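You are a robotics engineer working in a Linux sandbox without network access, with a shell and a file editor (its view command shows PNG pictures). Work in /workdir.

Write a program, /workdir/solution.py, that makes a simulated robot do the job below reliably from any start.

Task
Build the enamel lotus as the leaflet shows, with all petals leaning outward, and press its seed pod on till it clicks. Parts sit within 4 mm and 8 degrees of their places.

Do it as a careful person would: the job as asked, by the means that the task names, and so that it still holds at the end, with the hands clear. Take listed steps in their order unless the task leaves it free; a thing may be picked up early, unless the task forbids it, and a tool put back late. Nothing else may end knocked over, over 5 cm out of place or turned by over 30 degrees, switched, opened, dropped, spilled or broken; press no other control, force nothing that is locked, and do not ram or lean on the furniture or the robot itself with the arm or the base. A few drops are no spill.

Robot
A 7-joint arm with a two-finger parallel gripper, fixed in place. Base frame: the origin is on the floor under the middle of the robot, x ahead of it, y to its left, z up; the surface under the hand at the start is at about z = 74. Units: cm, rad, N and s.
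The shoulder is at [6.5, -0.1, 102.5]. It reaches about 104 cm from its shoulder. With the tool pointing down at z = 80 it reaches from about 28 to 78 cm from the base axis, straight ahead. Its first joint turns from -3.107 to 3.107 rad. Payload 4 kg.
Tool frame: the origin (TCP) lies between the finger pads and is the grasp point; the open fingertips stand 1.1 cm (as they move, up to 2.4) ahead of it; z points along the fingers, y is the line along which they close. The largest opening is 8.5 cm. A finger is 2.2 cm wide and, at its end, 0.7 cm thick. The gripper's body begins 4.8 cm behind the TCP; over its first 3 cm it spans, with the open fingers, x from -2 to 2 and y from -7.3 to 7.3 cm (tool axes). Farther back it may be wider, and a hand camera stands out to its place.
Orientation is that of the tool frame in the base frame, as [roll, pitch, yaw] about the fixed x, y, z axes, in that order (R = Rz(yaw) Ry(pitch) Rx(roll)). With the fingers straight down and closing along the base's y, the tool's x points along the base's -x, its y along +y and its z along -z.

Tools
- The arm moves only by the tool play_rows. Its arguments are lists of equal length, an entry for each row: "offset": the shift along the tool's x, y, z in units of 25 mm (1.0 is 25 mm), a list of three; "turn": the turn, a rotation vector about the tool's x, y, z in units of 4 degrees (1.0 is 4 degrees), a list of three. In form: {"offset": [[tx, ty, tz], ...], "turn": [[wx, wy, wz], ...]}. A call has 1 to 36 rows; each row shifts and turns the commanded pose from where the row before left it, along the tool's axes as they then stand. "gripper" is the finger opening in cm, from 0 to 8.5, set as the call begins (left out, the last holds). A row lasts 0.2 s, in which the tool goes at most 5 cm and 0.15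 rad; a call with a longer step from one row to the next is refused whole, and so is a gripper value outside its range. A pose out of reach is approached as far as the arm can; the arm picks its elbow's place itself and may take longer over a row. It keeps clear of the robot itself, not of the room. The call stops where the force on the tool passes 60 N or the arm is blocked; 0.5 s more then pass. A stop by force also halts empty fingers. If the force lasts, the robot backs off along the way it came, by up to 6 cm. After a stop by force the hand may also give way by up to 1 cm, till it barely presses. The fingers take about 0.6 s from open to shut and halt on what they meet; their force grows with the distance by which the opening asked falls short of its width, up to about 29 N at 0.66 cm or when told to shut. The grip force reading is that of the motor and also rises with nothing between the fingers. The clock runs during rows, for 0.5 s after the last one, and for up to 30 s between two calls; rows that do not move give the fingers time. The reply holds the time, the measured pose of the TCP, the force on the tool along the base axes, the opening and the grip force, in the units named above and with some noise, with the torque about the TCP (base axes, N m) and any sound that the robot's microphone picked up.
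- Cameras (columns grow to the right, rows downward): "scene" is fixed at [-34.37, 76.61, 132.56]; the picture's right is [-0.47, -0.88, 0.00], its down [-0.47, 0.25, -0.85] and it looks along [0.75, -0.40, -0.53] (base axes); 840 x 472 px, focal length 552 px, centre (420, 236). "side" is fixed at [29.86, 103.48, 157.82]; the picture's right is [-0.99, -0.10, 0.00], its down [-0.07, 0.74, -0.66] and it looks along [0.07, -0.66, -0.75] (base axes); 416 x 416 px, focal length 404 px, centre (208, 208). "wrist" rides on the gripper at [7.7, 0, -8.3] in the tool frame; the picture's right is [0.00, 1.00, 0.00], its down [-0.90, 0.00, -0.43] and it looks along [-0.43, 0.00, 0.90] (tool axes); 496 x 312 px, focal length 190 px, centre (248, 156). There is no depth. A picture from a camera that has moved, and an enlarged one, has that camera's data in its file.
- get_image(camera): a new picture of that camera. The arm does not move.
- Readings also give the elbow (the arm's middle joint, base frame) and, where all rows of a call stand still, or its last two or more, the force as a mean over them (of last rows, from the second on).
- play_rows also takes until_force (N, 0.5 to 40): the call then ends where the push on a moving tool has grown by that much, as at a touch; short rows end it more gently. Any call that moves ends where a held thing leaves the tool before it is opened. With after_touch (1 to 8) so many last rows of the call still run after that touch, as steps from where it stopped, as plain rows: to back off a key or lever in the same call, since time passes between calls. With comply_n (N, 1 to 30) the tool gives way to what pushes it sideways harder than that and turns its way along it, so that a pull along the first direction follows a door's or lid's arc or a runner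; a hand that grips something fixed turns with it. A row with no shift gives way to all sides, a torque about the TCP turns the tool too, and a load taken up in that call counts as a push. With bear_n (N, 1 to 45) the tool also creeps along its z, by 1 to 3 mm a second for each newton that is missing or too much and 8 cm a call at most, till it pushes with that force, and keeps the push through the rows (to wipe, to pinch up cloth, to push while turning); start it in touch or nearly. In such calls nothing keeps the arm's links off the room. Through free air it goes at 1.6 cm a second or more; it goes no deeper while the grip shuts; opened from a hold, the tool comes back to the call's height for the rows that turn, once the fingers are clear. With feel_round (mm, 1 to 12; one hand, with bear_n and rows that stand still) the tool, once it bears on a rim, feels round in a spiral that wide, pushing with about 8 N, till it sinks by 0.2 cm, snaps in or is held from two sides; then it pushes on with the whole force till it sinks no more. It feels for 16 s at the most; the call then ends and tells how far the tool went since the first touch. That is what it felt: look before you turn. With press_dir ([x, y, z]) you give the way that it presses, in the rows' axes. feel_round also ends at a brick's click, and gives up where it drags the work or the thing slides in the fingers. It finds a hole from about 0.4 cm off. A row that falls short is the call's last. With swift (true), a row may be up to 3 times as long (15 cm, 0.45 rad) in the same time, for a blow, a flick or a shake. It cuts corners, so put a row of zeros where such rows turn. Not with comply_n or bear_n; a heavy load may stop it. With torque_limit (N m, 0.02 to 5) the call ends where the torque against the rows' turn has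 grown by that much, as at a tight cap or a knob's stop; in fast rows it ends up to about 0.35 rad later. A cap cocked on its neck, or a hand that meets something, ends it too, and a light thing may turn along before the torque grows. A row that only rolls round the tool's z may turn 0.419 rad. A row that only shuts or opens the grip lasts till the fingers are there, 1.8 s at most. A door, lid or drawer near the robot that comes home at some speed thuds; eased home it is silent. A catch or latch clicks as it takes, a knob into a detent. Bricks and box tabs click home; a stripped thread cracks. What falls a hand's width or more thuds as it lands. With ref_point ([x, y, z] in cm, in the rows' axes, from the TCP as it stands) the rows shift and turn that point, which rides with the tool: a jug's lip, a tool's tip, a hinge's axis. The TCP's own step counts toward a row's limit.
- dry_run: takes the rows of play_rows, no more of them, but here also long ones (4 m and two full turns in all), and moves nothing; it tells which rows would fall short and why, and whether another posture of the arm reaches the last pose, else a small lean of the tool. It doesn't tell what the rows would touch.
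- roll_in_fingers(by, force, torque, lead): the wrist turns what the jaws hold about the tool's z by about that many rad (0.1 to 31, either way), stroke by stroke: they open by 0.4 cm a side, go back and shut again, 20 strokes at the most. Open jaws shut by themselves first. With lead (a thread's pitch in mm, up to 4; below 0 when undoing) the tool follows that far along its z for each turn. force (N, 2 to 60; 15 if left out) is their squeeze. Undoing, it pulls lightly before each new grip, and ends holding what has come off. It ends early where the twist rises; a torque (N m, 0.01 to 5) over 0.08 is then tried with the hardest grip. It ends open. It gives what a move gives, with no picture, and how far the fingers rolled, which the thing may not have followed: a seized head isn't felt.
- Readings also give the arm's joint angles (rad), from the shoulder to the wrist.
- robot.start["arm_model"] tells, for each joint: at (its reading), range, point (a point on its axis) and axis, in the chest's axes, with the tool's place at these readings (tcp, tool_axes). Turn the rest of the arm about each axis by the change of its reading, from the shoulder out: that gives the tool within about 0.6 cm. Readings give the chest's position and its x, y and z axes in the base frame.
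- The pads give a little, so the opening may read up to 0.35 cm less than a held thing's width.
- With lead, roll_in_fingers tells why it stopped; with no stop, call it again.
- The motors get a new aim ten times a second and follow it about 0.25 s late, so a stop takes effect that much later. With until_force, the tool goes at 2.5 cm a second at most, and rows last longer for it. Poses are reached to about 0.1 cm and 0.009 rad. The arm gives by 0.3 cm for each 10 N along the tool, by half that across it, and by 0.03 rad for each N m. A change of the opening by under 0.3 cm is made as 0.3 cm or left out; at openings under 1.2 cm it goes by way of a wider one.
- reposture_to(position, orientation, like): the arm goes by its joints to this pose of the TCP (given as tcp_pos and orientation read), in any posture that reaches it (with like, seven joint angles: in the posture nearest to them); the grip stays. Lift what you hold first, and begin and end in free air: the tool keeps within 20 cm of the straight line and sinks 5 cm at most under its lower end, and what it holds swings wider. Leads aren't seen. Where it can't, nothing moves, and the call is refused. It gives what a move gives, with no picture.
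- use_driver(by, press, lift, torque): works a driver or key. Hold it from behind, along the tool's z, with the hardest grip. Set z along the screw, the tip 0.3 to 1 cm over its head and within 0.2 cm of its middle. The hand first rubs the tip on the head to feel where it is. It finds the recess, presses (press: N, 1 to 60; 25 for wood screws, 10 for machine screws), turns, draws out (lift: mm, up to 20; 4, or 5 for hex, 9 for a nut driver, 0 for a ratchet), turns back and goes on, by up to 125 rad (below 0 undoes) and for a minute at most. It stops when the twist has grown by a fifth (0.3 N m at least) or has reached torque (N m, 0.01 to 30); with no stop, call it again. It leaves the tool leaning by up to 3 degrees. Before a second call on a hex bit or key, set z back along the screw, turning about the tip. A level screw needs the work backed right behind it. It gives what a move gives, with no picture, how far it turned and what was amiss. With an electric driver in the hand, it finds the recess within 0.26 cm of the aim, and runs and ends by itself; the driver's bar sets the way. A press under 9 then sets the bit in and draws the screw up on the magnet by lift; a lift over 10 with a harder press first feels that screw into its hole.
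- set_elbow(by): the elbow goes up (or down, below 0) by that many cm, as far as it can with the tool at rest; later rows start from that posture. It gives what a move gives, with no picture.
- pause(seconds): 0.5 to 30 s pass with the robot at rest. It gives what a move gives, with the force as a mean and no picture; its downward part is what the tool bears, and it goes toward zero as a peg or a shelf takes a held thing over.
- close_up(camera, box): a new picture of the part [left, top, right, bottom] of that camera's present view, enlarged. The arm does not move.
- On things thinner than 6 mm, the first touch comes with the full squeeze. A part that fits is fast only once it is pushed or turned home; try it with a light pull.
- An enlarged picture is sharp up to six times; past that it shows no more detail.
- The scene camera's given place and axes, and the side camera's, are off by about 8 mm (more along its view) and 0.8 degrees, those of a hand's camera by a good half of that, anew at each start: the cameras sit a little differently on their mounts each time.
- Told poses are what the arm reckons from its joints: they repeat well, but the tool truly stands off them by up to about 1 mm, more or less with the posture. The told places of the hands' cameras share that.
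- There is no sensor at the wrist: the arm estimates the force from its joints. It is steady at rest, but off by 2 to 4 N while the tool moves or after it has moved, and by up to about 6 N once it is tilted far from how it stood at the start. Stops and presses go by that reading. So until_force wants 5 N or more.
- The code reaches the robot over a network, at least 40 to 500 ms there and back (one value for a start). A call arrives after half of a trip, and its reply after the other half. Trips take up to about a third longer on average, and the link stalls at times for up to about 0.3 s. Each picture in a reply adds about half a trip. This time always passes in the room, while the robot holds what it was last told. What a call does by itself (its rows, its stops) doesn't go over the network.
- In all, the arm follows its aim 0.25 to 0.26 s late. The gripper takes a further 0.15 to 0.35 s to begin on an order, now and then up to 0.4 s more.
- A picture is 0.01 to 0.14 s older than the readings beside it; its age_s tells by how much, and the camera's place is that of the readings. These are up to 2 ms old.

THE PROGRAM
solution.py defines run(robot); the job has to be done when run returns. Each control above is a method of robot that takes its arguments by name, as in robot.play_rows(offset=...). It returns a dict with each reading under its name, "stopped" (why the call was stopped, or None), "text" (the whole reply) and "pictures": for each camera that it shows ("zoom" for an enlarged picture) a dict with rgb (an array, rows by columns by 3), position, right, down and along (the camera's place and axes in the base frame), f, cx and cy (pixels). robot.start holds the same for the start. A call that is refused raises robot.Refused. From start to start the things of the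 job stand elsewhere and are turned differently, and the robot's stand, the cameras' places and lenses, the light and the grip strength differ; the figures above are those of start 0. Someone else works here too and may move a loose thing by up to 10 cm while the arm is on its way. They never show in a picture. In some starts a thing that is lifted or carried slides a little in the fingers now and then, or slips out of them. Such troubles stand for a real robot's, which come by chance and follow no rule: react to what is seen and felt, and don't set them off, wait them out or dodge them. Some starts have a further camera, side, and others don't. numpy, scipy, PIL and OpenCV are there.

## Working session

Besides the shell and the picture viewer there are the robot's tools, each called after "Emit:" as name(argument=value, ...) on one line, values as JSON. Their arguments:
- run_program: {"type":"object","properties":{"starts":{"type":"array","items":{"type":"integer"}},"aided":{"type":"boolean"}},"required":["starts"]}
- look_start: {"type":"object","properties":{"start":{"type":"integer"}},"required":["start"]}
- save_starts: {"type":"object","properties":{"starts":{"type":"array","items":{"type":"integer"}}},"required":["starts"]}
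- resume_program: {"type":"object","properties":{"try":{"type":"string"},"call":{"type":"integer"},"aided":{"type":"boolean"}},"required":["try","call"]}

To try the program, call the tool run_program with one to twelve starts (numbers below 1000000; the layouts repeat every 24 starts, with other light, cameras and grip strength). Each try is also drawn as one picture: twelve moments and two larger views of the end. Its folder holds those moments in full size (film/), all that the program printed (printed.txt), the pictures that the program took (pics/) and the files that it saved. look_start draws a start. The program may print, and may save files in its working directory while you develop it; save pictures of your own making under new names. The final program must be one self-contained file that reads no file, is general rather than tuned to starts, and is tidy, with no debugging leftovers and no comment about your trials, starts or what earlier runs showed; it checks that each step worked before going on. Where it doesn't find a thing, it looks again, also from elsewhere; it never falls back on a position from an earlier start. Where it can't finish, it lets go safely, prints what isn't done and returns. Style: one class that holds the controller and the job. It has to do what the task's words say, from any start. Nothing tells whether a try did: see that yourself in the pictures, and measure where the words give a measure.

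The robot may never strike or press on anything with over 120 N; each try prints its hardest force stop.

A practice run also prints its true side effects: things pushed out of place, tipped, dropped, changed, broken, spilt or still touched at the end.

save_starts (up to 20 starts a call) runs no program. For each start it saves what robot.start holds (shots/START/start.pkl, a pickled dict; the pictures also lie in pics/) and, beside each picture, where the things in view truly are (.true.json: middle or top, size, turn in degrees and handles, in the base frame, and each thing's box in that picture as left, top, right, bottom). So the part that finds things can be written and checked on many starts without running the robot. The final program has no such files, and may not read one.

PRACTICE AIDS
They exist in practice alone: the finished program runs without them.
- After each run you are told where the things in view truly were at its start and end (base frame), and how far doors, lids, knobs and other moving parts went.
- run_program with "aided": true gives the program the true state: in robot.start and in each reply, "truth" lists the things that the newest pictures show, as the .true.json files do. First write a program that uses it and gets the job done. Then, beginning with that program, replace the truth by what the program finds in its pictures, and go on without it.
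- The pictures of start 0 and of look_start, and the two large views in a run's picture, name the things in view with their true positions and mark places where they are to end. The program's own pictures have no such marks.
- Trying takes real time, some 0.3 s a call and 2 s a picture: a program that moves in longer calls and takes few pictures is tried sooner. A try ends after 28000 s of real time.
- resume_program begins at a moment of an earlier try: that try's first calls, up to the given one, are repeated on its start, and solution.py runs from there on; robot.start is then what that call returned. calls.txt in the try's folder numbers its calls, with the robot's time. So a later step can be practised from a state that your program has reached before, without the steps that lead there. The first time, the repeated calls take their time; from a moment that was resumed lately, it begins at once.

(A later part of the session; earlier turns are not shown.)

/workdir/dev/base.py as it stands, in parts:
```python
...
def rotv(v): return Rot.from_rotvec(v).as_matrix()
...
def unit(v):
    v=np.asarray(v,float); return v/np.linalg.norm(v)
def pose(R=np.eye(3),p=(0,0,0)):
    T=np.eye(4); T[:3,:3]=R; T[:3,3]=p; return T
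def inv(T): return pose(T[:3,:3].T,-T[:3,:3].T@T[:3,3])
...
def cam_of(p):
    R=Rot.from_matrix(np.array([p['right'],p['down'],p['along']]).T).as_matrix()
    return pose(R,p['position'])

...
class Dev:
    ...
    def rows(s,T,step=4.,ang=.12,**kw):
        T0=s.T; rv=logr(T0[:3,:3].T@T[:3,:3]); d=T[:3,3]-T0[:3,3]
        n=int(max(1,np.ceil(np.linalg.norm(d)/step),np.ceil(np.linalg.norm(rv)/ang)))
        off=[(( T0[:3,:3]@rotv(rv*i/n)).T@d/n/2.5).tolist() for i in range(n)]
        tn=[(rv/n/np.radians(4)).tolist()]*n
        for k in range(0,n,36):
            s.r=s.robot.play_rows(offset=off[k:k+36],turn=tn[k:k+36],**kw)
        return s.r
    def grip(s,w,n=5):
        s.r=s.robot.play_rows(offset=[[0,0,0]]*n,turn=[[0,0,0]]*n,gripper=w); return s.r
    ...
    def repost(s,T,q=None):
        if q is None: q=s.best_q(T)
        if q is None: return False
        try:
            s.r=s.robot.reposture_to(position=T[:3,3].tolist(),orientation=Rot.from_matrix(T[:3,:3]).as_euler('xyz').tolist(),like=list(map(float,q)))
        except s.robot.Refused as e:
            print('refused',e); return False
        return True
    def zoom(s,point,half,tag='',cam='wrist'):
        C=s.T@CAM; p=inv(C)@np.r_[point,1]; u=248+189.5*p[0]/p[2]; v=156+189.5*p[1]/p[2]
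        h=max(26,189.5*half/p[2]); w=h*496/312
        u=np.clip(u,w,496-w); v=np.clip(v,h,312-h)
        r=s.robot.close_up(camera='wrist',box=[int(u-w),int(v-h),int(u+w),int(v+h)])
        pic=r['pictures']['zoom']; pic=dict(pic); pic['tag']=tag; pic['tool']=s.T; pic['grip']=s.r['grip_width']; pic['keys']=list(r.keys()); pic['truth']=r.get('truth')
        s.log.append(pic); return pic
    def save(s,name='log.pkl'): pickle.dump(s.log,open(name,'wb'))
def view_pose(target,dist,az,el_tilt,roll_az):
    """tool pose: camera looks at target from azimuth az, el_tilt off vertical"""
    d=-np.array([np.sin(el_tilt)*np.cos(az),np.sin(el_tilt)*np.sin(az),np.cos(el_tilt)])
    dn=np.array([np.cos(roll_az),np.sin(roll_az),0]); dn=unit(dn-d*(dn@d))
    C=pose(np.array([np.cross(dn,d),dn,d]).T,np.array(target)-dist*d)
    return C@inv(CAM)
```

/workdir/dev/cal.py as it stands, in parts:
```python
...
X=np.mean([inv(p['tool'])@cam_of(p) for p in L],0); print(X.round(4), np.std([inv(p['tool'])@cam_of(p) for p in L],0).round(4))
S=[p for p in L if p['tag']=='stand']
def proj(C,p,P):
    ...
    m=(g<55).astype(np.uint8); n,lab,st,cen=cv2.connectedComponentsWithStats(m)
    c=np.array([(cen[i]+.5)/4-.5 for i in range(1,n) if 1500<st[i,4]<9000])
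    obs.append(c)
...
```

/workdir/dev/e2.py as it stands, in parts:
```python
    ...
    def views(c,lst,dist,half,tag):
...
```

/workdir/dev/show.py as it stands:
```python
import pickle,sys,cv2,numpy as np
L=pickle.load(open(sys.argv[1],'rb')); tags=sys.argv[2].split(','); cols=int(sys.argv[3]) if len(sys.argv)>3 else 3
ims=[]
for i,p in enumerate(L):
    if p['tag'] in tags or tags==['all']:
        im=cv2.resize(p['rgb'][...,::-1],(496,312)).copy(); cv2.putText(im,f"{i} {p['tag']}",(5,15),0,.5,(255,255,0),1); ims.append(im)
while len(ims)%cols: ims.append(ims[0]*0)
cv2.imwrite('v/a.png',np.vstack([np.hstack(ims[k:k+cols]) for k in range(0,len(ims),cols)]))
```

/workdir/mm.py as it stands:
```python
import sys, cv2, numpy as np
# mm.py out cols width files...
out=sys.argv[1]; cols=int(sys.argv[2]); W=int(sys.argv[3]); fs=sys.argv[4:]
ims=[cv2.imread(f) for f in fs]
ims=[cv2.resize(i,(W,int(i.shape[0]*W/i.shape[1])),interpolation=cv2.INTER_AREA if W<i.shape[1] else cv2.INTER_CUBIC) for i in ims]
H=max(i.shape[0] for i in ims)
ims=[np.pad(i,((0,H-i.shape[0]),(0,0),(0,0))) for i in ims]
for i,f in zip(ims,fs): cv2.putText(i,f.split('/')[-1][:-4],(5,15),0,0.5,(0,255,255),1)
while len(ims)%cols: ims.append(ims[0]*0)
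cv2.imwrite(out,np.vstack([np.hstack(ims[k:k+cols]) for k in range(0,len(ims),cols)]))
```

View /workdir/v/a.png

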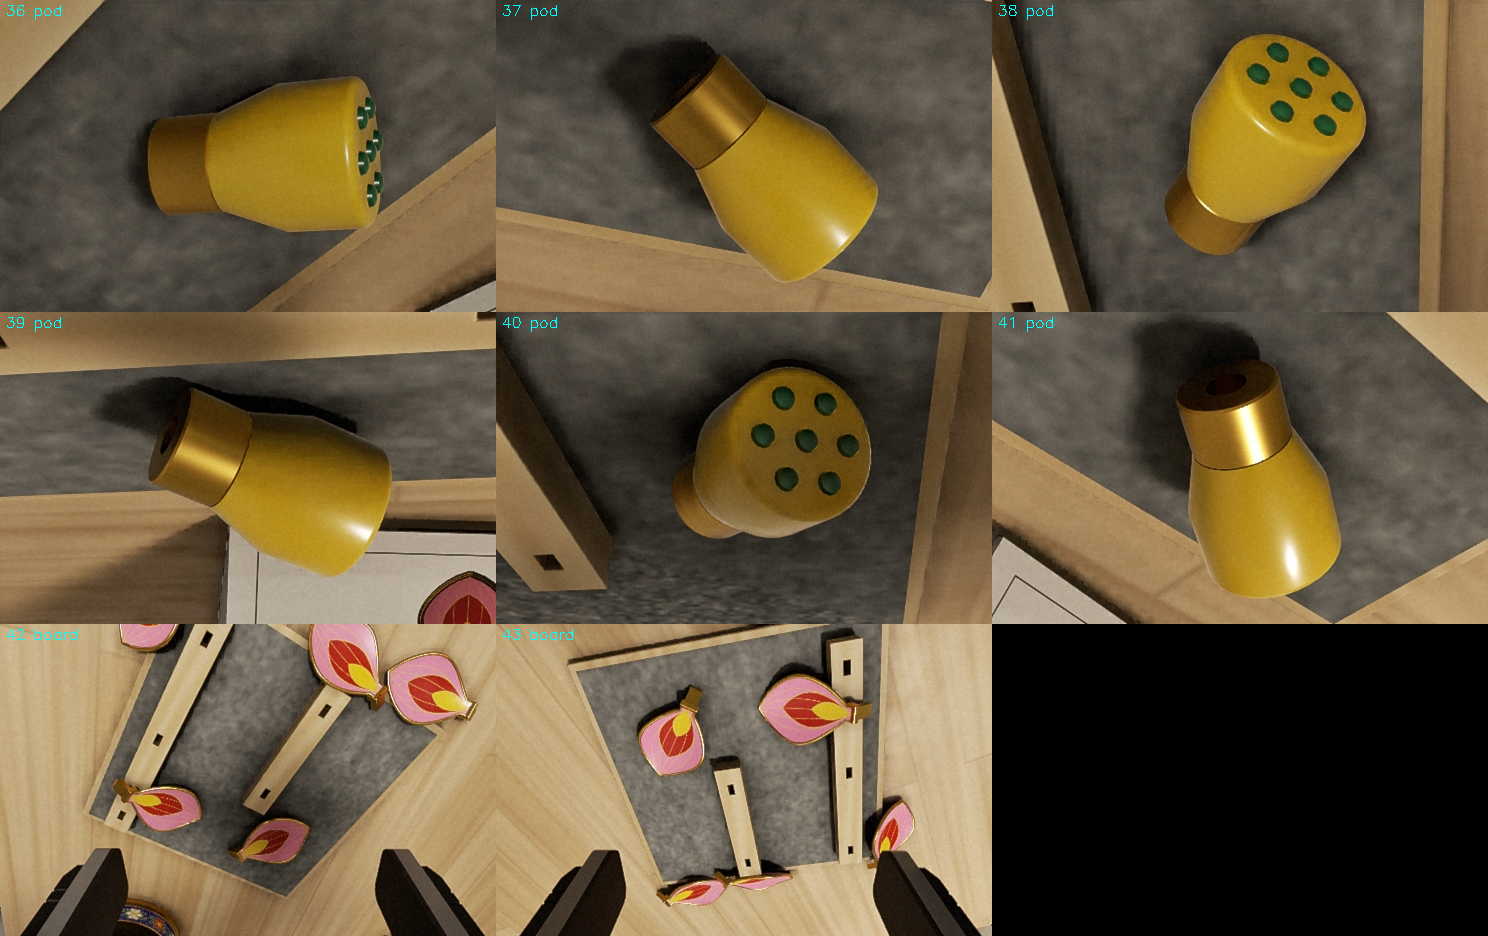

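```bash
cd /workdir; cat > dev/e3.py <<'E'
def run(robot):
    d=Dev(robot)
    def fixed(cam,point,half,tag):
        p=robot.start['pictures'][cam]; q=inv(cam_of(p))@np.r_[point,1]; u=p['cx']+p['f']*q[0]/q[2]; v=p['cy']+p['f']*q[1]/q[2]; h=p['f']*half/q[2]
        pic=dict(robot.close_up(camera=cam,box=[int(u-h),int(v-h),int(u+h),int(v+h)])['pictures']['zoom']); pic['tag']=tag; pic['tool']=d.T; pic['grip']=d.r['grip_width']; d.log.append(pic)
    c=np.array([38.8,32.6,81.8])
    T=view_pose(c,24,np.radians(220),.4,np.radians(40)); d.repost(T)
    for off in [(0,0,0),(0,0,10),(8,0,2),(-8,0,2),(0,8,2),(0,-8,2),(0,0,-4)]:
        U=T.copy(); U[:3,3]+=off; d.rows(U); d.r=robot.pause(seconds=1); d.zoom(c,6.5,'stand')
    # gripper seen by the scene camera
    sc=robot.start['pictures']['scene']['position']
    P=np.array([28,46,92.])
    az=np.arctan2(sc[1]-P[1],sc[0]-P[0])
    el=np.arctan2(sc[2]-P[2]-8,np.hypot(*(sc-P)[:2]))
    for yaw,w in [(np.pi,8.5),(np.pi,5),(np.pi,0),(np.pi/2,5)]:
        R=rotv([0,0,az])@rotv([0,-el,0])@rotv([0,0,yaw])@np.diag([1,-1,-1.])
        d.repost(pose(R,P)); d.grip(w); d.r=robot.pause(seconds=1)
        fixed('scene',(d.T@[0,0,-9,1])[:3],14,'grip')
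        pic=dict(robot.get_image(camera='wrist')['pictures']['wrist']); pic['tag']='fing'; pic['tool']=d.T; pic['grip']=d.r['grip_width']; d.log.append(pic)
    d.grip(8.5)
    for tgt in ([26.6,56.8,75],[66,14,75]):
        T=view_pose(tgt,26,np.arctan2(tgt[1],tgt[0])+np.pi,.3,np.arctan2(tgt[1],tgt[0])); d.repost(T)
        for off in [(0,0,0),(-6,6,0),(4,-8,0)]:
            U=T.copy(); U[:3,3]+=off; d.rows(U); d.r=robot.pause(seconds=1); d.zoom(np.array(tgt),16,'board')
    d.save()
E
cat dev/base.py dev/e3.py > solution.py
```

```text
(no output)
```

Emit:
run_program(starts=[0], aided=true)

```text
start 0: the program ran to its end; ended at 102 s after 63 calls; force stops 0; side effects: none; picture: runs/006_start0/film.png
truly, at the start (base frame, cm): lotus stand middle [38.8, 32.6, 78.5], turned 101.0 degrees; large petal middle [11.4, 58.5, 74.8], turned -51.0 degrees; large petal middle [33.6, 54.7, 75.2], turned 83.0 degrees; large petal middle [24.3, 48.7, 76.0], turned 20.0 degrees; large petal middle [21.9, 68.0, 75.0], turned -135.0 degrees; large petal middle [27.5, 73.0, 74.5], turned -126.0 degrees; small petal middle [60.0, 13.8, 79.1], turned 46.0 degrees; small petal middle [55.2, 11.5, 75.8], turned 15.0 degrees; small petal middle [64.3, 1.0, 74.7], turned 89.0 degrees; small petal middle [59.5, 7.9, 75.6], turned 11.0 degrees; small petal middle [87.0, 9.1, 74.5], turned -133.0 degrees; seed pod middle [73.4, 21.4, 76.4], turned -140.0 degrees; large petal board middle [26.6, 56.8, 75.2], turned -60.0 degrees
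truly, at the end (base frame, cm): lotus stand middle [38.8, 32.6, 78.5], turned 101.0 degrees; large petal middle [11.4, 58.5, 74.8], turned -51.0 degrees; large petal middle [33.6, 54.7, 75.2], turned 83.0 degrees; large petal middle [24.3, 48.7, 76.0], turned 20.0 degrees; large petal middle [21.9, 68.0, 75.0], turned -135.0 degrees; large petal middle [27.5, 73.0, 74.5], turned -126.0 degrees; small petal middle [60.0, 13.8, 79.1], turned 46.0 degrees; small petal middle [55.2, 11.5, 75.8], turned 15.0 degrees; small petal middle [64.3, 1.0, 74.7], turned 89.0 degrees; small petal middle [59.5, 7.9, 75.6], turned 11.0 degrees; small petal middle [87.0, 9.1, 74.5], turned -133.0 degrees; seed pod middle [73.4, 21.4, 76.4], turned -140.0 degrees; small petal board middle [71.3, 13.1, 75.2], turned -44.0 degrees; lotus leaflet middle [75.5, 48.3, 87.3], turned -54.0 degrees
```

```bash
cd /workdir; sed -i "s#^S=\[p for p in L if#L+=pickle.load(open('runs/006_start0/log.pkl','rb'))\nS=[p for p in L if#; s/if 1500<st/if 1000<st/" dev/cal.py; python3 dev/cal.py | tail -6; python3 - <<'E'
import sys; sys.path.insert(0,'dev')
from base import *
import cv2
L=pickle.load(open('runs/006_start0/log.pkl','rb'))
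ims=[]
for p in L:
    if p['tag']!='grip': continue
    # rectify onto the tool plane facing the camera
    T=p['tool']; C=cam_of(p); v=T[:3,:3].T@(C[:3,3]-T[:3,3]); side=abs(v[1])>abs(v[0])
    s=24; a=np.arange(-11*s,11*s)/s; z=np.arange(-22*s,4*s)/s
    A,Z=np.meshgrid(a,z); P=np.stack([A,0*A,Z] if side else [0*A,A,Z],-1)@T[:3,:3].T+T[:3,3]
    Q=(P-C[:3,3])@C[:3,:3]; u=Q[...,:2]/Q[...,2:]*p['f']+[p['cx']-.5,p['cy']-.5]
    im=cv2.remap(p['rgb'][...,::-1],u[...,0].astype('f4'),u[...,1].astype('f4'),cv2.INTER_CUBIC)
    im=(255*(im/255.)**.55).astype('u1')
    for k in range(-10,11,2): cv2.line(im,((k+11)*s,0),((k+11)*s,im.shape[0]),(0,255,0) if k else (0,0,255),1); cv2.putText(im,str(k),((k+11)*s,12),0,.4,(255,0,0))
    for k in range(-20,4,2): cv2.line(im,(0,(k+22)*s),(im.shape[1],(k+22)*s),(0,255,0) if k else (0,0,255),1); cv2.putText(im,str(k),(0,(k+22)*s),0,.4,(255,0,0))
    ims.append(im); print(p['grip'],v)
cv2.imwrite('v/a.png',np.vstack([np.hstack(ims[:2]),np.hstack(ims[2:])]))
E
```

```text
 -2.36200e-01  5.28900e-01  3.00000e-03  0.00000e+00] 11.461398682033638 [-0.4372699  -0.2206109  -0.19012102]
[[0.33, 0.29], [0.55, 0.21], [0.43, 0.18], [0.63, 0.29], [0.25, 0.27], [0.44, 0.22], [0.44, 0.18], [0.19, 0.56], [0.33, 0.19], [0.07, 0.08], [0.21, 0.17], [0.14, 0.18], [0.05, 0.17], [0.35, 0.08], [0.27, 0.18]] [[-0.33, -0.28], [-0.55, 0.19], [0.43, -0.14], [0.62, 0.27], [-0.16, -0.04], [0.43, 0.13], [0.4, -0.16], [-0.17, -0.54], [-0.31, 0.17], [0.02, -0.07], [0.18, -0.15], [0.13, 0.16], [0.0, 0.16], [-0.34, 0.06], [-0.24, 0.08]]
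[ 3.87857e+01  3.26415e+01  8.17978e+01  2.00100e-01  4.59150e+00
  2.69450e+00 -7.70000e-03 -3.90000e-03 -3.30000e-03 -1.06300e-01
 -2.36300e-01  6.01400e-01  0.00000e+00  0.00000e+00] 11.462347289676531 [-0.43881863 -0.22111031 -0.19128242]
[[0.33, 0.28], [0.55, 0.21], [0.44, 0.17], [0.63, 0.29], [0.24, 0.27], [0.44, 0.22], [0.44, 0.18], [0.19, 0.55], [0.33, 0.19], [0.05, 0.03], [0.24, 0.21], [0.17, 0.13], [0.05, 0.15], [0.4, 0.05], [0.27, 0.19]] [[-0.33, -0.28], [-0.55, 0.19], [0.43, -0.13], [0.62, 0.28], [-0.16, -0.03], [0.43, 0.14], [0.4, -0.16], [-0.17, -0.54], [-0.32, 0.17], [0.02, 0.0], [0.21, -0.18], [0.17, 0.12], [-0.02, 0.14], [-0.39, 0.03], [-0.24, 0.1]]
8.53 [-80.11056312  -0.19502163  -7.49813599]
5.04 [-80.12239842   0.08942658  -7.4274474 ]
0.0 [-80.11839864   0.09841067  -7.42926069]
4.96 [ 0.1514819  80.08706923 -7.12507516]
```

View /workdir/v/a.png

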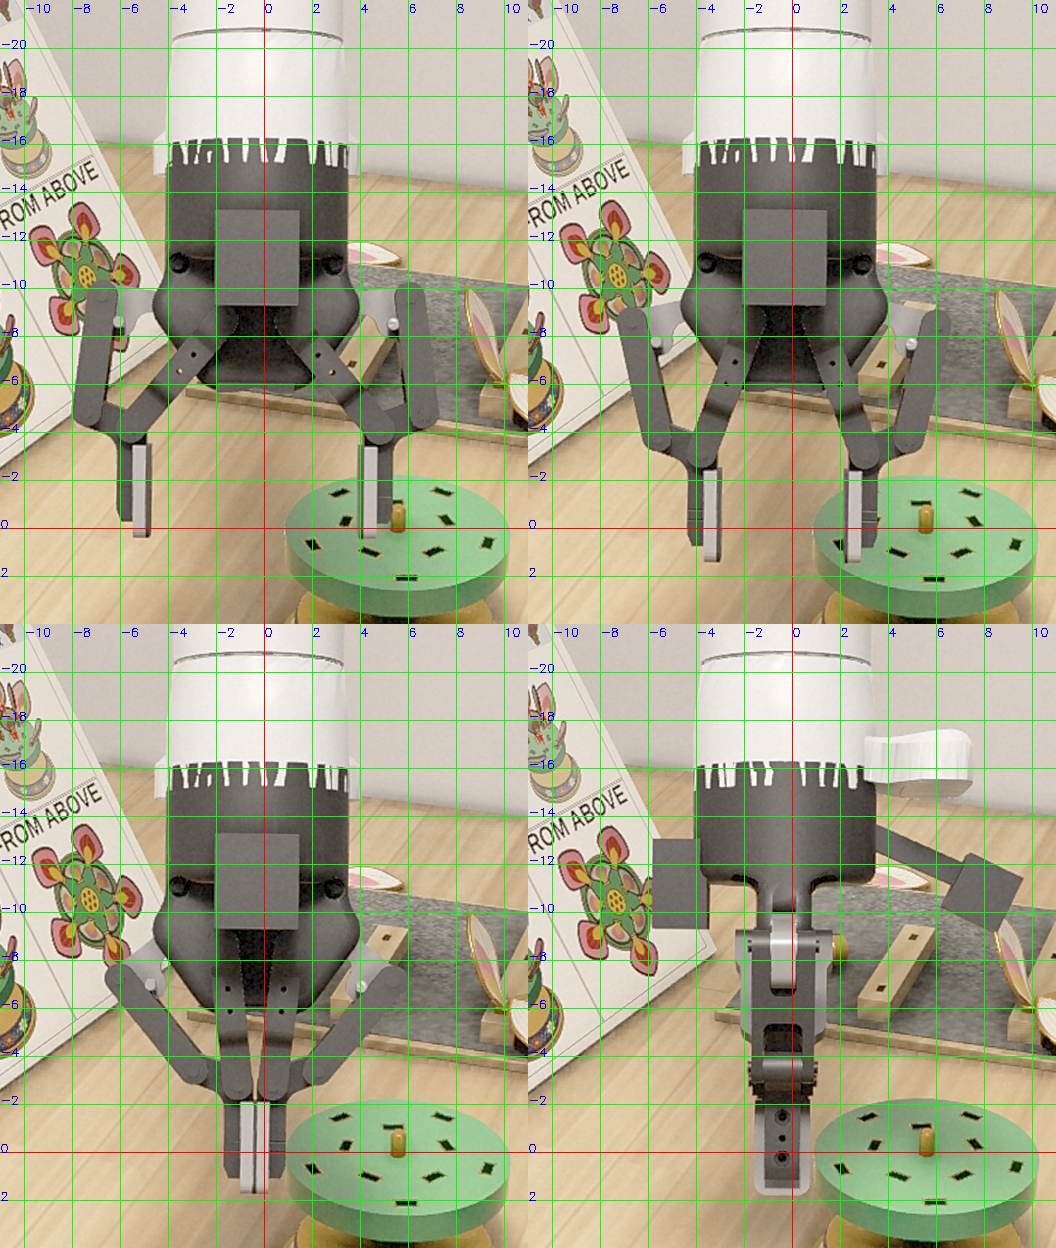

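```bash
cd /workdir
python3 - <<'E'
import pickle,cv2,numpy as np
L=pickle.load(open('runs/005_start0/log.pkl','rb'))
def crop(i,x,y):
    im=L[i]['rgb'][...,::-1]; x=int(np.clip(x-50,0,396)); y=int(np.clip(y-50,0,212)); c=cv2.resize(im[y:y+100,x:x+100],None,fx=4,fy=4,interpolation=cv2.INTER_CUBIC)
    c=(255*(c/255.)**.7).astype('u1')
    cv2.putText(c,f'{i} @{x},{y}',(5,15),0,.5,(255,255,0),1); return c
A=[crop(9,150,120),crop(10,255,60),crop(14,135,165),crop(15,258,120),crop(16,165,120),crop(18,255,70),crop(20,375,180),crop(21,375,180),crop(23,150,130),crop(27,175,130),crop(28,150,160),crop(31,330,90)]
cv2.imwrite('v/a.png',np.vstack([np.hstack(A[k:k+4]) for k in (0,4,8)]))
E
```

```text
(no output)
```

View /workdir/v/a.png

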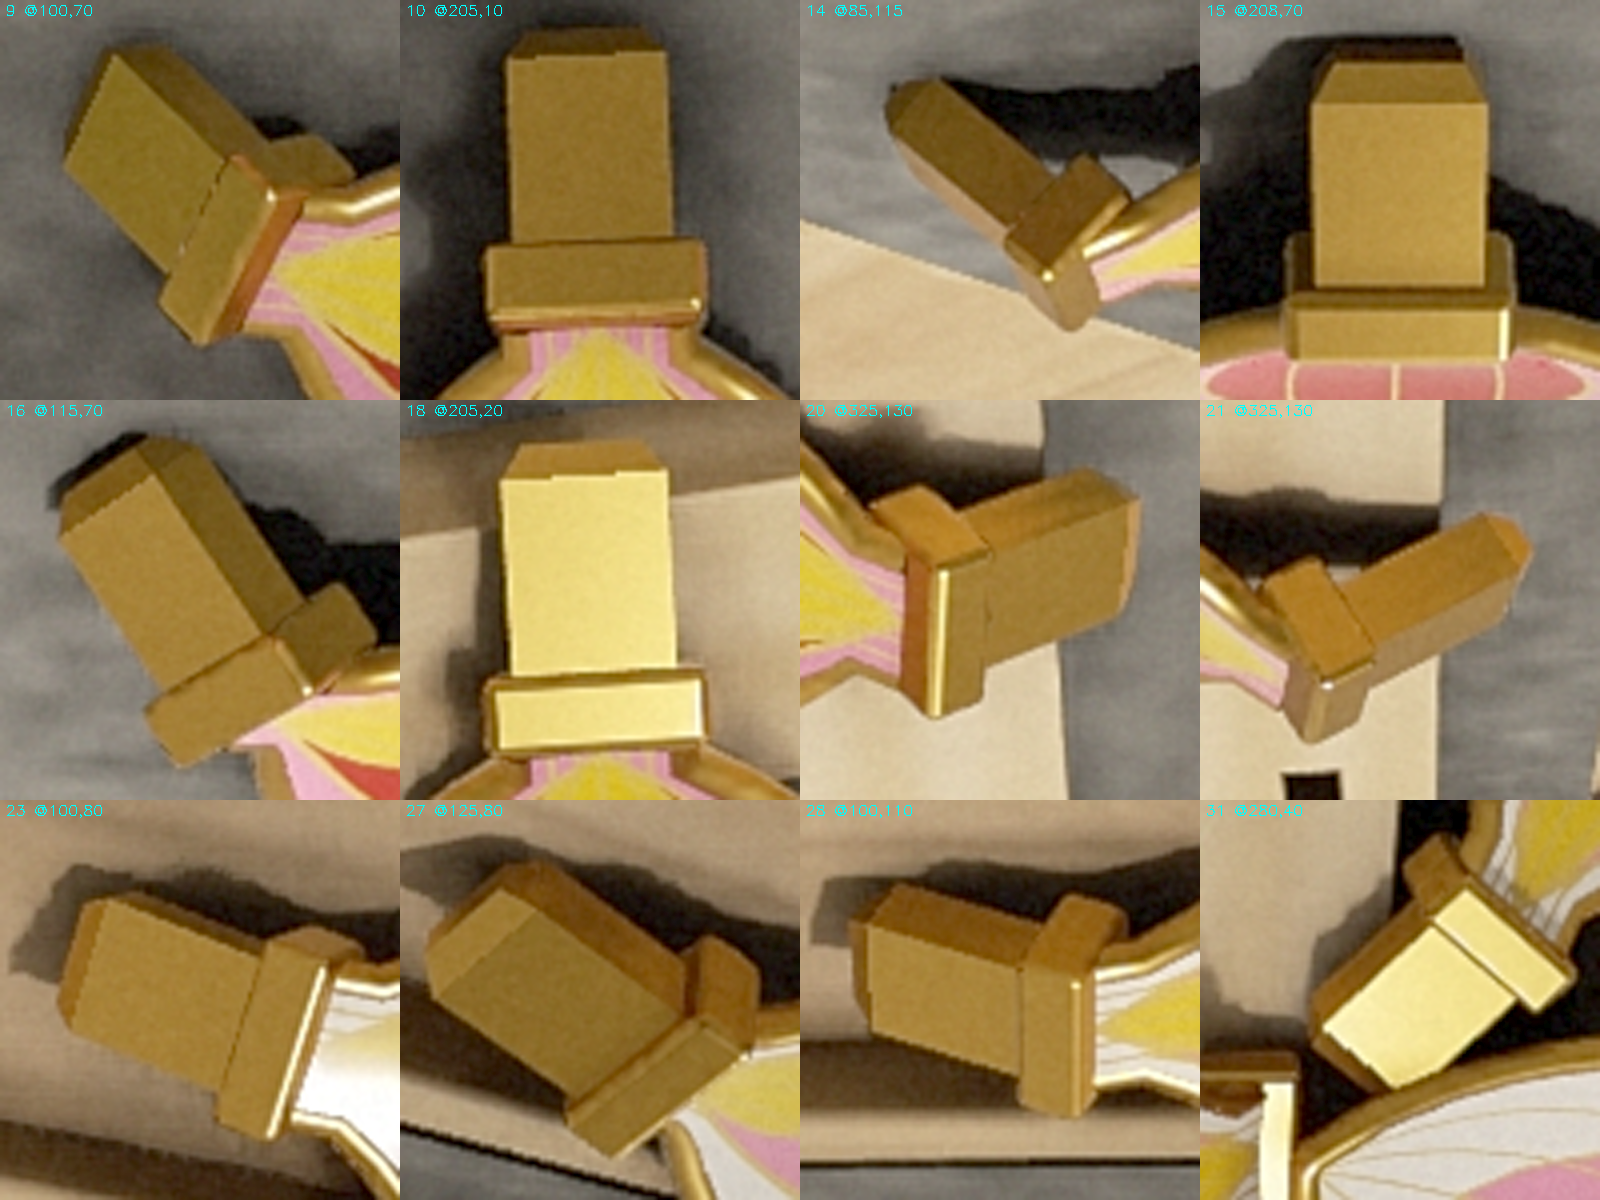

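```bash
cd /workdir; cat > dev/fitmodel.py <<'E'
import sys; sys.path.insert(0,'dev')
from base import *
import cv2
from scipy.optimize import least_squares
from scipy.interpolate import CubicSpline
from scipy.ndimage import map_coordinates, gaussian_filter1d
np.set_printoptions(precision=3,suppress=True,linewidth=200)
L=pickle.load(open('runs/005_start0/log.pkl','rb')); D=np.load('dev/D0.npy'); D[2,3]-=.04
for p in L:
    p['C']=cam_of(p)@D; I=p['rgb'].astype('f4'); p['I']=I
    Y=I[...,1]-I[...,2]; R=I[...,0]-I[...,1]; p['F']=[Y,-R,R-Y]
def proj(p,P,sh=(0,0)):
    C=p['C']; Q=(P-C[:3,3])@C[:3,:3]; return Q[...,:2]/Q[...,2:]*p['f']+[p['cx']-.5+sh[0],p['cy']-.5+sh[1]]
def tri(obs):
    A=np.zeros((3,3)); b=np.zeros(3)
    for i,(u,v) in obs.items():
        p=L[i]; d=unit(p['C'][:3,:3]@[(u+.5-p['cx'])/p['f'],(v+.5-p['cy'])/p['f'],1]); M=np.eye(3)-np.outer(d,d); A+=M; b+=M@p['C'][:3,3]
    return np.linalg.solve(A,b)
kind=sys.argv[1]
if kind=='L':
    objs=[[8,9,10,11,12,13,14,15,16],[17,18,19,20,21]]
    K=[dict(tip=tri({8:(387,85),9:(380,204),10:(265,261),11:(146,222),12:(122,105),13:(244,23)}),mid=tri({8:(325,115),9:(327,180),10:(263,215),11:(191,191),12:(184,126),13:(248,86)}),yel=tri({8:(257,156),9:(261,149),10:(259,162),11:(253,157),12:(254,158),13:(257,155)}),
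        tab=tri({9:(122,96),10:(251,23),15:(258,95),16:(142,96)}),col=tri({9:(159,137),10:(254,89),15:(258,160),16:(177,152)})),
       dict(tip=tri({17:(222,283),18:(262,236),19:(386,131),20:(130,144)}),mid=tri({17:(239,229),18:(261,200),19:(327,138),20:(186,147)}),yel=tri({17:(262,163),18:(258,157),19:(258,157),20:(258,159)}),
        tab=tri({18:(251,38),20:(406,168),21:(399,173)}),col=tri({18:(255,106),20:(360,190),21:(354,208)}))]
    W=[2.5,1.35,.65]; al=np.radians(45)
else:
    objs=[[22,23,24,25,26,27,28],[29,30,33,35]]
    K=[dict(tip=tri({22:(381,80),23:(389,202),24:(279,270),25:(232,28)}),mid=tri({22:(329,114),23:(335,183),24:(267,226),25:(246,81)}),yel=tri({22:(269,153),23:(266,156),24:(250,166),25:(259,145)}),
        tab=tri({23:(122,121),27:(145,116),28:(117,155)}),col=tri({23:(174,143),27:(194,155),28:(169,174)})),None]
    W=[2,1.05,.5]; al=np.radians(20)
# petal frame from key points
def frame(k):
    z=unit(k['col']-k['tab']); z=z
    y=unit(np.cross(z,k['tip']-k['col'])); x=np.cross(y,z); R=np.c_[x,y,z]@rotv([0,.09,0])
    return pose(R,k['col']-R@[-.38,0,.37])
Ts=[frame(k) if k else pose(rotv([0,0,np.radians(46)]),[60,13.8,76.5]-rotv([0,0,np.radians(46)])@[1.1,0,0]) for k in K]
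loc={n:(inv(Ts[0])@np.r_[v,1])[:3] for n,v in K[0].items()}; print(loc)
al=np.arctan2(loc['tip'][0],loc['tip'][2]-.35); al=np.radians(round(np.degrees(al))); print('lean',np.degrees(al))
B=pose(np.c_[[np.sin(al),0,np.cos(al)],[0,1,0],[-np.cos(al),0,np.sin(al)]],[0,0,.35])
b={n:(inv(B)@np.r_[v,1])[:3] for n,v in loc.items()}; print(b)
NK=[11,8,6]; NN=[6,4,3]
U=[(.55,b['tip'][0]),(b['yel'][0]*.45,b['mid'][0]-.03),(.6,b['yel'][0]-.03)]
def init(c):
    u=np.linspace(*U[c],NK[c]); t=np.clip((u-.15)/(U[c][1]+.1-.15),0,1)
    v=W[c]*np.sin(np.pi*t**1.1)**.9
    un=np.linspace(*U[c],NN[c]); n=np.interp(un,[0,b['yel'][0],b['mid'][0],b['tip'][0]],[0,b['yel'][2],b['mid'][2],b['tip'][2]])+.1*np.interp(un,u,v)**2
    return np.r_[v,n]
x0=np.concatenate([init(c) for c in range(3)]); nsh=len(x0)
x0=np.r_[x0,.14,.4, .25,.55,1.2,1.4,.12,.4,.7,.4]   # rim radius, theta0, tab, collar
ntb=len(x0); views=[i for o in objs for i in o]
x=np.r_[x0,np.zeros(6*len(objs)),np.zeros(2*len(views))]
NS=[50,30,18]
def curves(x,NS=NS):
    k=0; out=[]
    for c in range(3):
        u=np.linspace(*U[c],NS[c]); v=CubicSpline(np.linspace(*U[c],NK[c]),x[k:k+NK[c]])(u); k+=NK[c]
        n=CubicSpline(np.linspace(*U[c],NN[c]),x[k:k+NN[c]])(u); k+=NN[c]; out.append(np.c_[u,v,n])
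    return out
def basis(u,v): return np.stack([u*0+1,u,u*u,u**3,v*v,v*v*u,v*v*u*u],-1)
def surf(cs):
    P=np.vstack(cs); return np.linalg.lstsq(basis(P[:,0],P[:,1]),P[:,2],rcond=None)[0]
def model(x,eye):
    """points, tangent-normal probe (outward), type, visible in the petal frame"""
    cs=curves(x); h=surf(cs); r,th0=x[nsh:nsh+2]; P=[];O=[];ty=[];vis=[]
    e=(inv(B)@np.r_[eye,1])[:3]
    for c,q in enumerate(cs):
        for s in (1,-1):
            p=q*[1,s,1]; t=np.gradient(p,axis=0); t/=np.linalg.norm(t,axis=1)[:,None]
            H=lambda u,v: basis(u,v)@h
            m=np.c_[-(H(p[:,0]+.01,p[:,1])-H(p[:,0],p[:,1]))/.01,-(H(p[:,0],p[:,1]+.01)-H(p[:,0],p[:,1]))/.01,np.ones(len(p))]
            o=s*np.cross(m,t); o/=np.linalg.norm(o,axis=1)[:,None]; m=s*np.cross(t,o)
            d=e-p; d/=np.linalg.norm(d,axis=1)[:,None]; dm=(d*m).sum(1); do=(d*o).sum(1)
            if c==0:
                th=np.maximum(th0,np.arctan2(do,dm))[:,None]; pi=p+r*(-np.cos(th)*o+np.sin(th)*m)
                P.append(pi);O.append(t*s);ty+=[0]*len(p);vis.append((dm>.3)&(p[:,1]*s>.25))
                w=s*np.cross(d,t); w/=np.linalg.norm(w,axis=1)[:,None]
                P.append(p+r*w);O.append(t*s);ty+=[3]*len(p);vis.append(dm>.2)
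            else:
                P.append(p);O.append(t*s);ty+=[c]*len(p);vis.append(dm>.35)
    P=np.vstack(P)@B[:3,:3].T+B[:3,3]; O=np.vstack(O)@B[:3,:3].T; vis=np.concatenate(vis)
    tx,tyy,zc,zt,ch,cx,cy,cz=x[nsh+2:ntb]; E=[]
    for sx in (1,-1):
        for sy in (1,-1):
            fx=eye[0]*sx>1; fy=eye[1]*sy>1
            E.append(([sx*tx,sy*tyy,-.3],[sx*tx,sy*tyy,-zc+.05],(fx or fy) and eye[2]<8))
            E.append(([sx*cx,sy*cy,.08],[sx*cx,sy*cy,cz-.08],fx!=fy))
        E.append(([sx*tx,-tyy*.8,-zc],[sx*tx,tyy*.8,-zc],eye[0]*sx>1 and eye[2]<8))
        E.append(([sx*(tx-ch),-tyy*.6,-zt],[sx*(tx-ch),tyy*.6,-zt],eye[0]*sx>6 and eye[2]<2))
        E.append(([-tx*.6,sx*tyy,-zc],[tx*.6,sx*tyy,-zc],eye[1]*sx>6 and eye[2]<6))
        E.append(([-cx*.7,sx*cy,0],[cx*.7,sx*cy,0],eye[1]*sx>6))
        E.append(([-cx*.7,sx*cy,cz],[cx*.7,sx*cy,cz],eye[1]*sx>6))
    E.append(([-cx,-cy*.8,0],[-cx,cy*.8,0],eye[0]<-6)); E.append(([-cx,-cy*.8,cz],[-cx,cy*.8,cz],eye[0]<-6))
    for a,bb,v in E:
        a=np.array(a);bb=np.array(bb); P=np.vstack([P,a+(bb-a)*np.linspace(0,1,6)[:,None]]); O=np.vstack([O,[unit(bb-a)]*6]); ty+=[4]*6; vis=np.r_[vis,[v]*6]
    return P,O,np.array(ty),vis.astype(bool)
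def Tof(x,o): k=ntb+6*o; return Ts[o]@pose(rotv(x[k:k+3]),x[k+3:k+6])
def pv(x,o,i):
    T=Tof(x,o); p=L[i]; P,O,ty,vis=model(x,(inv(T)@p['C'][:,3])[:3]); k=ntb+6*len(objs)+2*views.index(i); sh=x[k:k+2]
    u=proj(p,P@T[:3,:3].T+T[:3,3],sh); t=proj(p,(P+.01*O)@T[:3,:3].T+T[:3,3],sh)-u; t/=np.linalg.norm(t,axis=1)[:,None]
    return u,np.c_[t[:,1],-t[:,0]],ty,vis
def measure(x,o,i,rng,outer):
    u,n,ty,vis=pv(x,o,i); p=L[i]; s=np.arange(-rng,rng+.01,.5); S=u[:,None]+n[:,None]*s[None,:,None]; G=np.zeros(S.shape[:2])
    smp=lambda F,m: gaussian_filter1d(map_coordinates(F,[S[m,:,1],S[m,:,0]],order=1,mode='nearest'),1.8,axis=1,order=1,mode='nearest')
    for c in range(3): G[ty==c]=smp(p['F'][c],ty==c)
    G[ty==3]=-smp(p['F'][0]-p['F'][1],ty==3)*(outer and kind=='L' and o==0)
    m=ty==4; G[m]=np.sqrt(sum(smp(p['I'][...,c],m)**2 for c in range(3)))*outer*(np.abs(s)<2.6)*(K[o] is not None)
    k=G.argmax(1); ok=vis&(k>0)&(k<len(s)-1)&(G.max(1)>3); k=np.clip(k,1,len(s)-2); a,bb,c=[G[np.arange(len(k)),k+j] for j in(-1,0,1)]
    d=s[k]+.25*(a-c)/np.minimum(a-2*bb+c,-1e-6)
    return ok,u+n*d[:,None],n
for it,(rng,outer) in enumerate([(14,0),(10,0),(7,0),(5,0),(4,1),(3,1),(3,1),(3,1)]):
    use=[(o,i) for o,ob in enumerate(objs) for i in ob]
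    M={k:measure(x,*k,rng,outer) for k in use}; xp=x.copy()
    def res(x):
        r=[((pv(x,*k)[0]-M[k][1])*M[k][2]).sum(1)[M[k][0]] for k in use]
        w=np.r_[np.full(nsh,.5),np.full(ntb-nsh,3 if outer else 300),np.full(6,.3 if outer else 300),np.full(6*len(objs)-6,.3),np.full(2*len(views),1 if outer else 10)]
        ref=xp.copy(); ref[-2*len(views):]=0
        return np.concatenate(r+[w*(x-ref)])
    r=least_squares(res,x,loss='soft_l1',f_scale=rng/10,max_nfev=6); x=r.x; print(it,len(r.fun),np.median(np.abs(r.fun)),x[nsh:ntb],flush=True)
for o in range(len(objs)):
    T=Tof(x,o); print(T[:3,3],'tilt',np.degrees(np.arccos(T[2,2])),Rot.from_matrix(T[:3,:3]).as_euler('xyz',degrees=True))
pickle.dump(dict(curves=curves(x,[13,9,7]),dense=curves(x),al=al,h=surf(curves(x)),tab=x[nsh:ntb],T=[Tof(x,o) for o in range(len(objs))]),open(f'dev/model_{kind}.pkl','wb'))
ims=[]
for o,i in use:
    im=cv2.resize(L[i]['rgb'][...,::-1],None,fx=2,fy=2,interpolation=cv2.INTER_CUBIC); u,n,ty,vis=pv(x,o,i)
    for q in u[vis]: cv2.circle(im,tuple(((q+.5)*2-.5).round().astype(int)),1,(255,255,0),-1)
    ims.append(im[:,190:830])
ims=ims[::2][:6]
while len(ims)%3: ims.append(ims[0]*0)
cv2.imwrite(f'v/fit{kind}.png',np.vstack([np.hstack(ims[k:k+3]) for k in range(0,len(ims),3)]))
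E
export OMP_NUM_THREADS=1; (time python3 dev/fitmodel.py L > v/L.txt 2>&1 & python3 dev/fitmodel.py S > v/S.txt 2>&1; wait); cat v/L.txt v/S.txt
```

```text
{'tip': array([4.86 , 0.   , 5.279]), 'mid': array([ 3.848, -0.022,  3.728]), 'yel': array([ 2.398, -0.04 ,  2.008]), 'tab': array([-0.228,  0.   , -1.312]), 'col': array([-0.38,  0.  ,  0.37])}
lean 45.0
{'tip': array([6.922, 0.   , 0.049]), 'mid': array([ 5.11 , -0.022, -0.332]), 'yel': array([ 2.868, -0.04 , -0.523]), 'tab': array([-1.337,  0.   , -1.014]), 'col': array([-0.255,  0.   ,  0.283])}
0 2369 1.2171912834124199 [-0.082  0.402  0.25   0.55   1.2    1.4    0.12   0.4    0.7    0.4  ]
1 2359 0.5427710226049791 [-0.042  0.402  0.25   0.55   1.2    1.4    0.12   0.4    0.7    0.4  ]
2 2354 0.35478559239766533 [-0.042  0.402  0.25   0.55   1.2    1.4    0.12   0.4    0.7    0.4  ]
3 2328 0.2056102956703421 [-0.042  0.402  0.25   0.55   1.2    1.4    0.12   0.4    0.7    0.4  ]
4 3015 0.23641615935659976 [-0.067  0.405  0.263  0.508  1.231  1.425  0.116  0.422  0.68   0.417]
5 3034 0.24113601605041357 [-0.072  0.405  0.261  0.503  1.26   1.466  0.122  0.419  0.677  0.42 ]
6 3010 0.23145642668989172 [-0.077  0.406  0.263  0.506  1.236  1.429  0.116  0.418  0.678  0.414]
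7 3032 0.21866109948415957 [-0.084  0.454  0.251  0.506  1.222  1.416  0.12   0.427  0.666  0.417]
[33.215 51.699 75.846] tilt 52.85720268723532 [ 0.115 52.857 83.346]
[21.602 47.646 77.193] tilt 65.12380703976521 [-3.406 65.077 20.138]
{'tip': array([2.331, 0.   , 6.515]), 'mid': array([ 1.969, -0.001,  4.844]), 'yel': array([1.412, 0.034, 2.717]), 'tab': array([-0.23 ,  0.   , -1.292]), 'col': array([-0.38,  0.  ,  0.37])}
lean 21.0
{'tip': array([6.591, 0.   , 0.033]), 'mid': array([ 4.901, -0.001, -0.228]), 'yel': array([ 2.716,  0.034, -0.47 ]), 'tab': array([-1.615,  0.   , -0.374]), 'col': array([-0.118,  0.   ,  0.362])}
0 2022 0.5805260370438625 [0.094 0.4   0.25  0.55  1.2   1.4   0.12  0.4   0.7   0.4  ]
1 2062 0.4340454544963946 [0.093 0.4   0.25  0.55  1.2   1.4   0.12  0.4   0.7   0.4  ]
2 2040 0.2652909257229138 [0.058 0.401 0.25  0.55  1.2   1.4   0.12  0.4   0.7   0.4  ]
3 2005 0.26181622761128076 [0.055 0.401 0.25  0.55  1.2   1.4   0.12  0.4   0.7   0.4  ]
4 2295 0.2688648447187546 [0.044 0.416 0.295 0.498 1.215 1.48  0.124 0.397 0.686 0.436]
5 2255 0.25433370443809655 [0.029 0.442 0.295 0.5   1.21  1.418 0.141 0.401 0.684 0.441]
6 2244 0.23098334527894265 [-0.055  0.394  0.269  0.503  1.198  1.404  0.146  0.412  0.679  0.439]
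7 2185 0.22585213884650204 [-0.07   0.358  0.261  0.503  1.195  1.401  0.144  0.413  0.679  0.451]
[66.175 -1.142 74.768] tilt 72.65121553648346 [-47.761  63.667  85.273]
[59.213 13.029 76.5  ] tilt 3.366191963438566 [ 0.252  3.357 46.129]
real	2m29.380s
user	2m27.502s
sys	0m0.506s
```

```bash
cd /workdir; sed -i 's/return u,np.c_\[t\[:,1\],-t\[:,0\]\],ty,vis/return u,np.c_[-t[:,1],t[:,0]],ty,vis/' dev/fitmodel.py; python3 - <<'E'
import numpy as np
# sign check: blade frame u,v,n seen from +n ; side s=+1, tangent +u, outward +v
R=np.array([[1,0,0],[0,-1,0],[0,0,-1]]) # camera looking down -n: right=u, down=-v
t=(R@[1,0,0])[:2]; print('outward',(R@[0,1,0])[:2],'old',[t[1],-t[0]])
B=np.c_[[.7,0,.7],[0,1,0],[-.7,0,.7]]; print(np.linalg.det(B))
print('o',np.cross([0,0,1],[1,0,0]),'w',np.cross([0,0,1],[1,0,0]))
E
python3 mm.py v/a.png 1 1500 v/fitL.png
```

```text
outward [ 0 -1] old [np.int64(0), np.int64(-1)]
0.9799999999999999
o [0 1 0] w [0 1 0]
```

View /workdir/v/a.png

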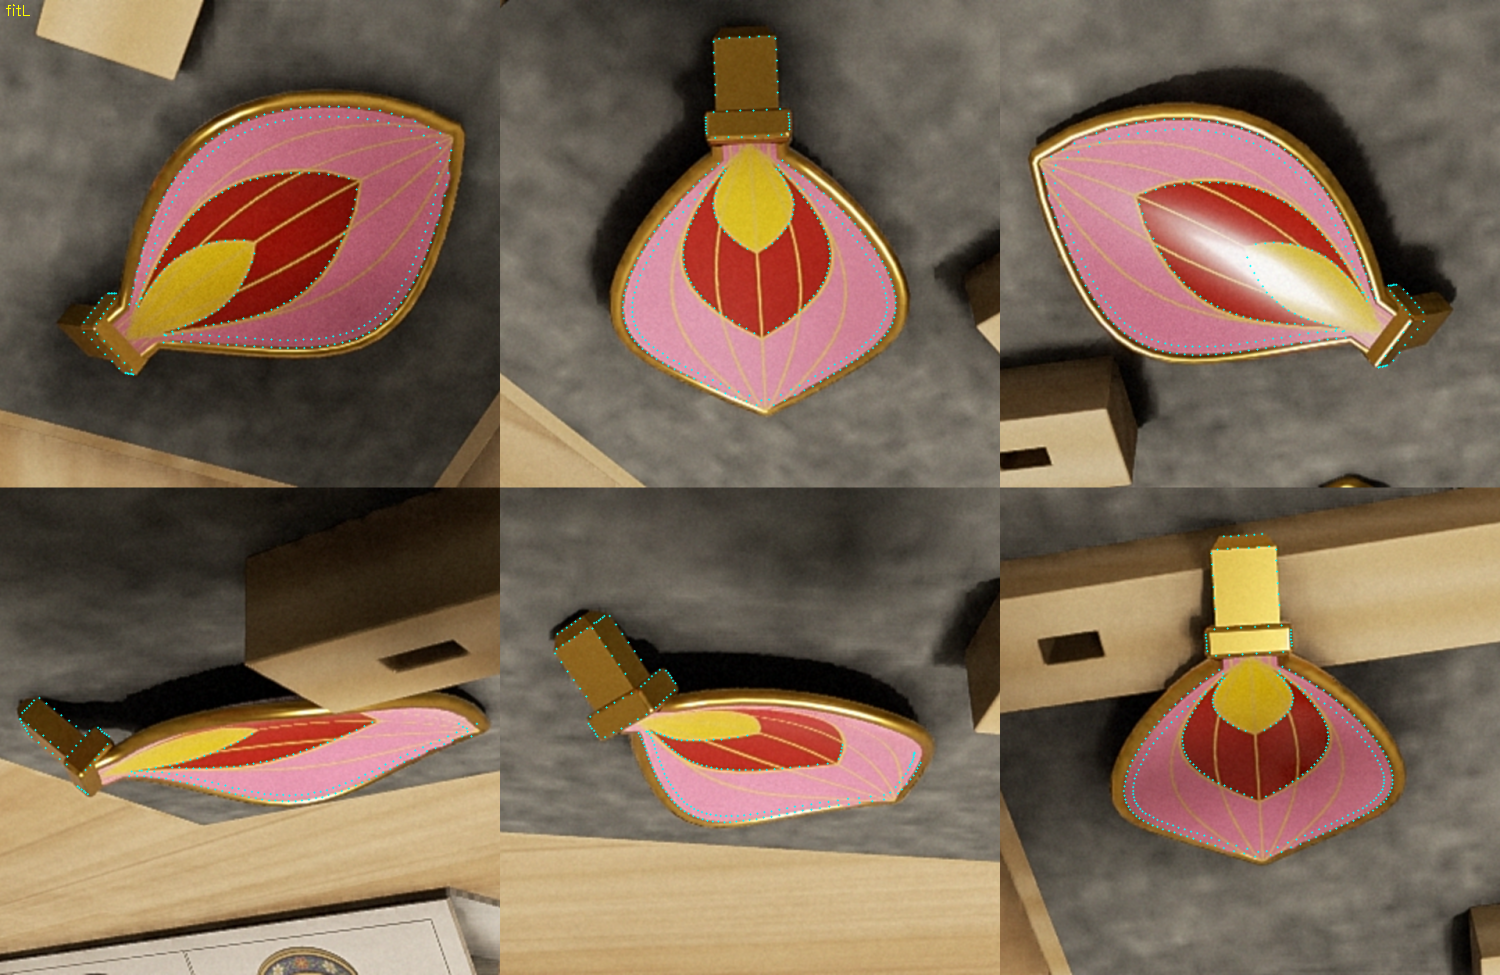

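```bash
cd /workdir; sed -i 's/return u,np.c_\[-t\[:,1\],t\[:,0\]\],ty,vis/return u,np.c_[t[:,1],-t[:,0]],ty,vis/; s/rotv(\[0,.09,0\])/rotv([0,.055,0])/; s/np.full(ntb-nsh,3 if outer else 300)/(30 if outer and kind=="L" else 3e5),3 if outer else 3000,np.full(ntb-nsh-2,3 if outer else 3000)/; s/x0=np.r_\[x0,.14,.4, .25,.55,/x0=np.r_[x0,.15,.4, .25,.5,/' dev/fitmodel.py
export OMP_NUM_THREADS=1; (time python3 dev/fitmodel.py L > v/L.txt 2>&1 & python3 dev/fitmodel.py S > v/S.txt 2>&1; wait); tail -n 7 v/L.txt v/S.txt; python3 mm.py v/a.png 1 1200 v/fitL.png v/fitS.png
```

```text
==> v/L.txt <==
3 2335 0.536033230268474 [0.15 0.4  0.25 0.5  1.2  1.4  0.12 0.4  0.7  0.4 ]
4 3639 0.5111793735428061 [0.125 0.431 0.253 0.505 1.258 1.412 0.126 0.403 0.692 0.414]
5 3675 0.4062298699224888 [0.129 0.763 0.273 0.504 1.261 1.294 0.111 0.414 0.687 0.402]
6 3720 0.25307288651071264 [0.133 0.906 0.259 0.506 1.241 1.101 0.102 0.421 0.673 0.404]
7 3739 0.22470697632241343 [0.132 0.884 0.253 0.507 1.227 1.101 0.102 0.427 0.668 0.414]
[33.237 51.724 75.836] tilt 52.70006745843773 [-0.067 52.7   83.155]
[21.614 47.649 77.177] tilt 64.99360106819806 [-3.328 64.948 20.199]

==> v/S.txt <==
3 2043 0.274090332702649 [0.15 0.4  0.25 0.5  1.2  1.4  0.12 0.4  0.7  0.4 ]
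4 2333 0.28854076071990037 [0.15  0.457 0.31  0.498 1.192 1.417 0.116 0.386 0.688 0.431]
5 2302 0.22521453595606722 [0.15  1.39  0.274 0.503 1.202 1.411 0.143 0.41  0.679 0.442]
6 2272 0.22251465079727065 [0.15  1.478 0.261 0.503 1.195 1.403 0.144 0.412 0.679 0.45 ]
7 2270 0.2204031990481738 [0.15  1.553 0.261 0.503 1.193 1.399 0.147 0.413 0.678 0.452]
[66.173 -1.136 74.757] tilt 72.53881439807161 [-47.643  63.554  85.413]
[59.225 13.041 76.467] tilt 3.2147875905819063 [ 0.175  3.21  45.918]
real	1m45.826s
user	1m44.332s
sys	0m0.402s
```

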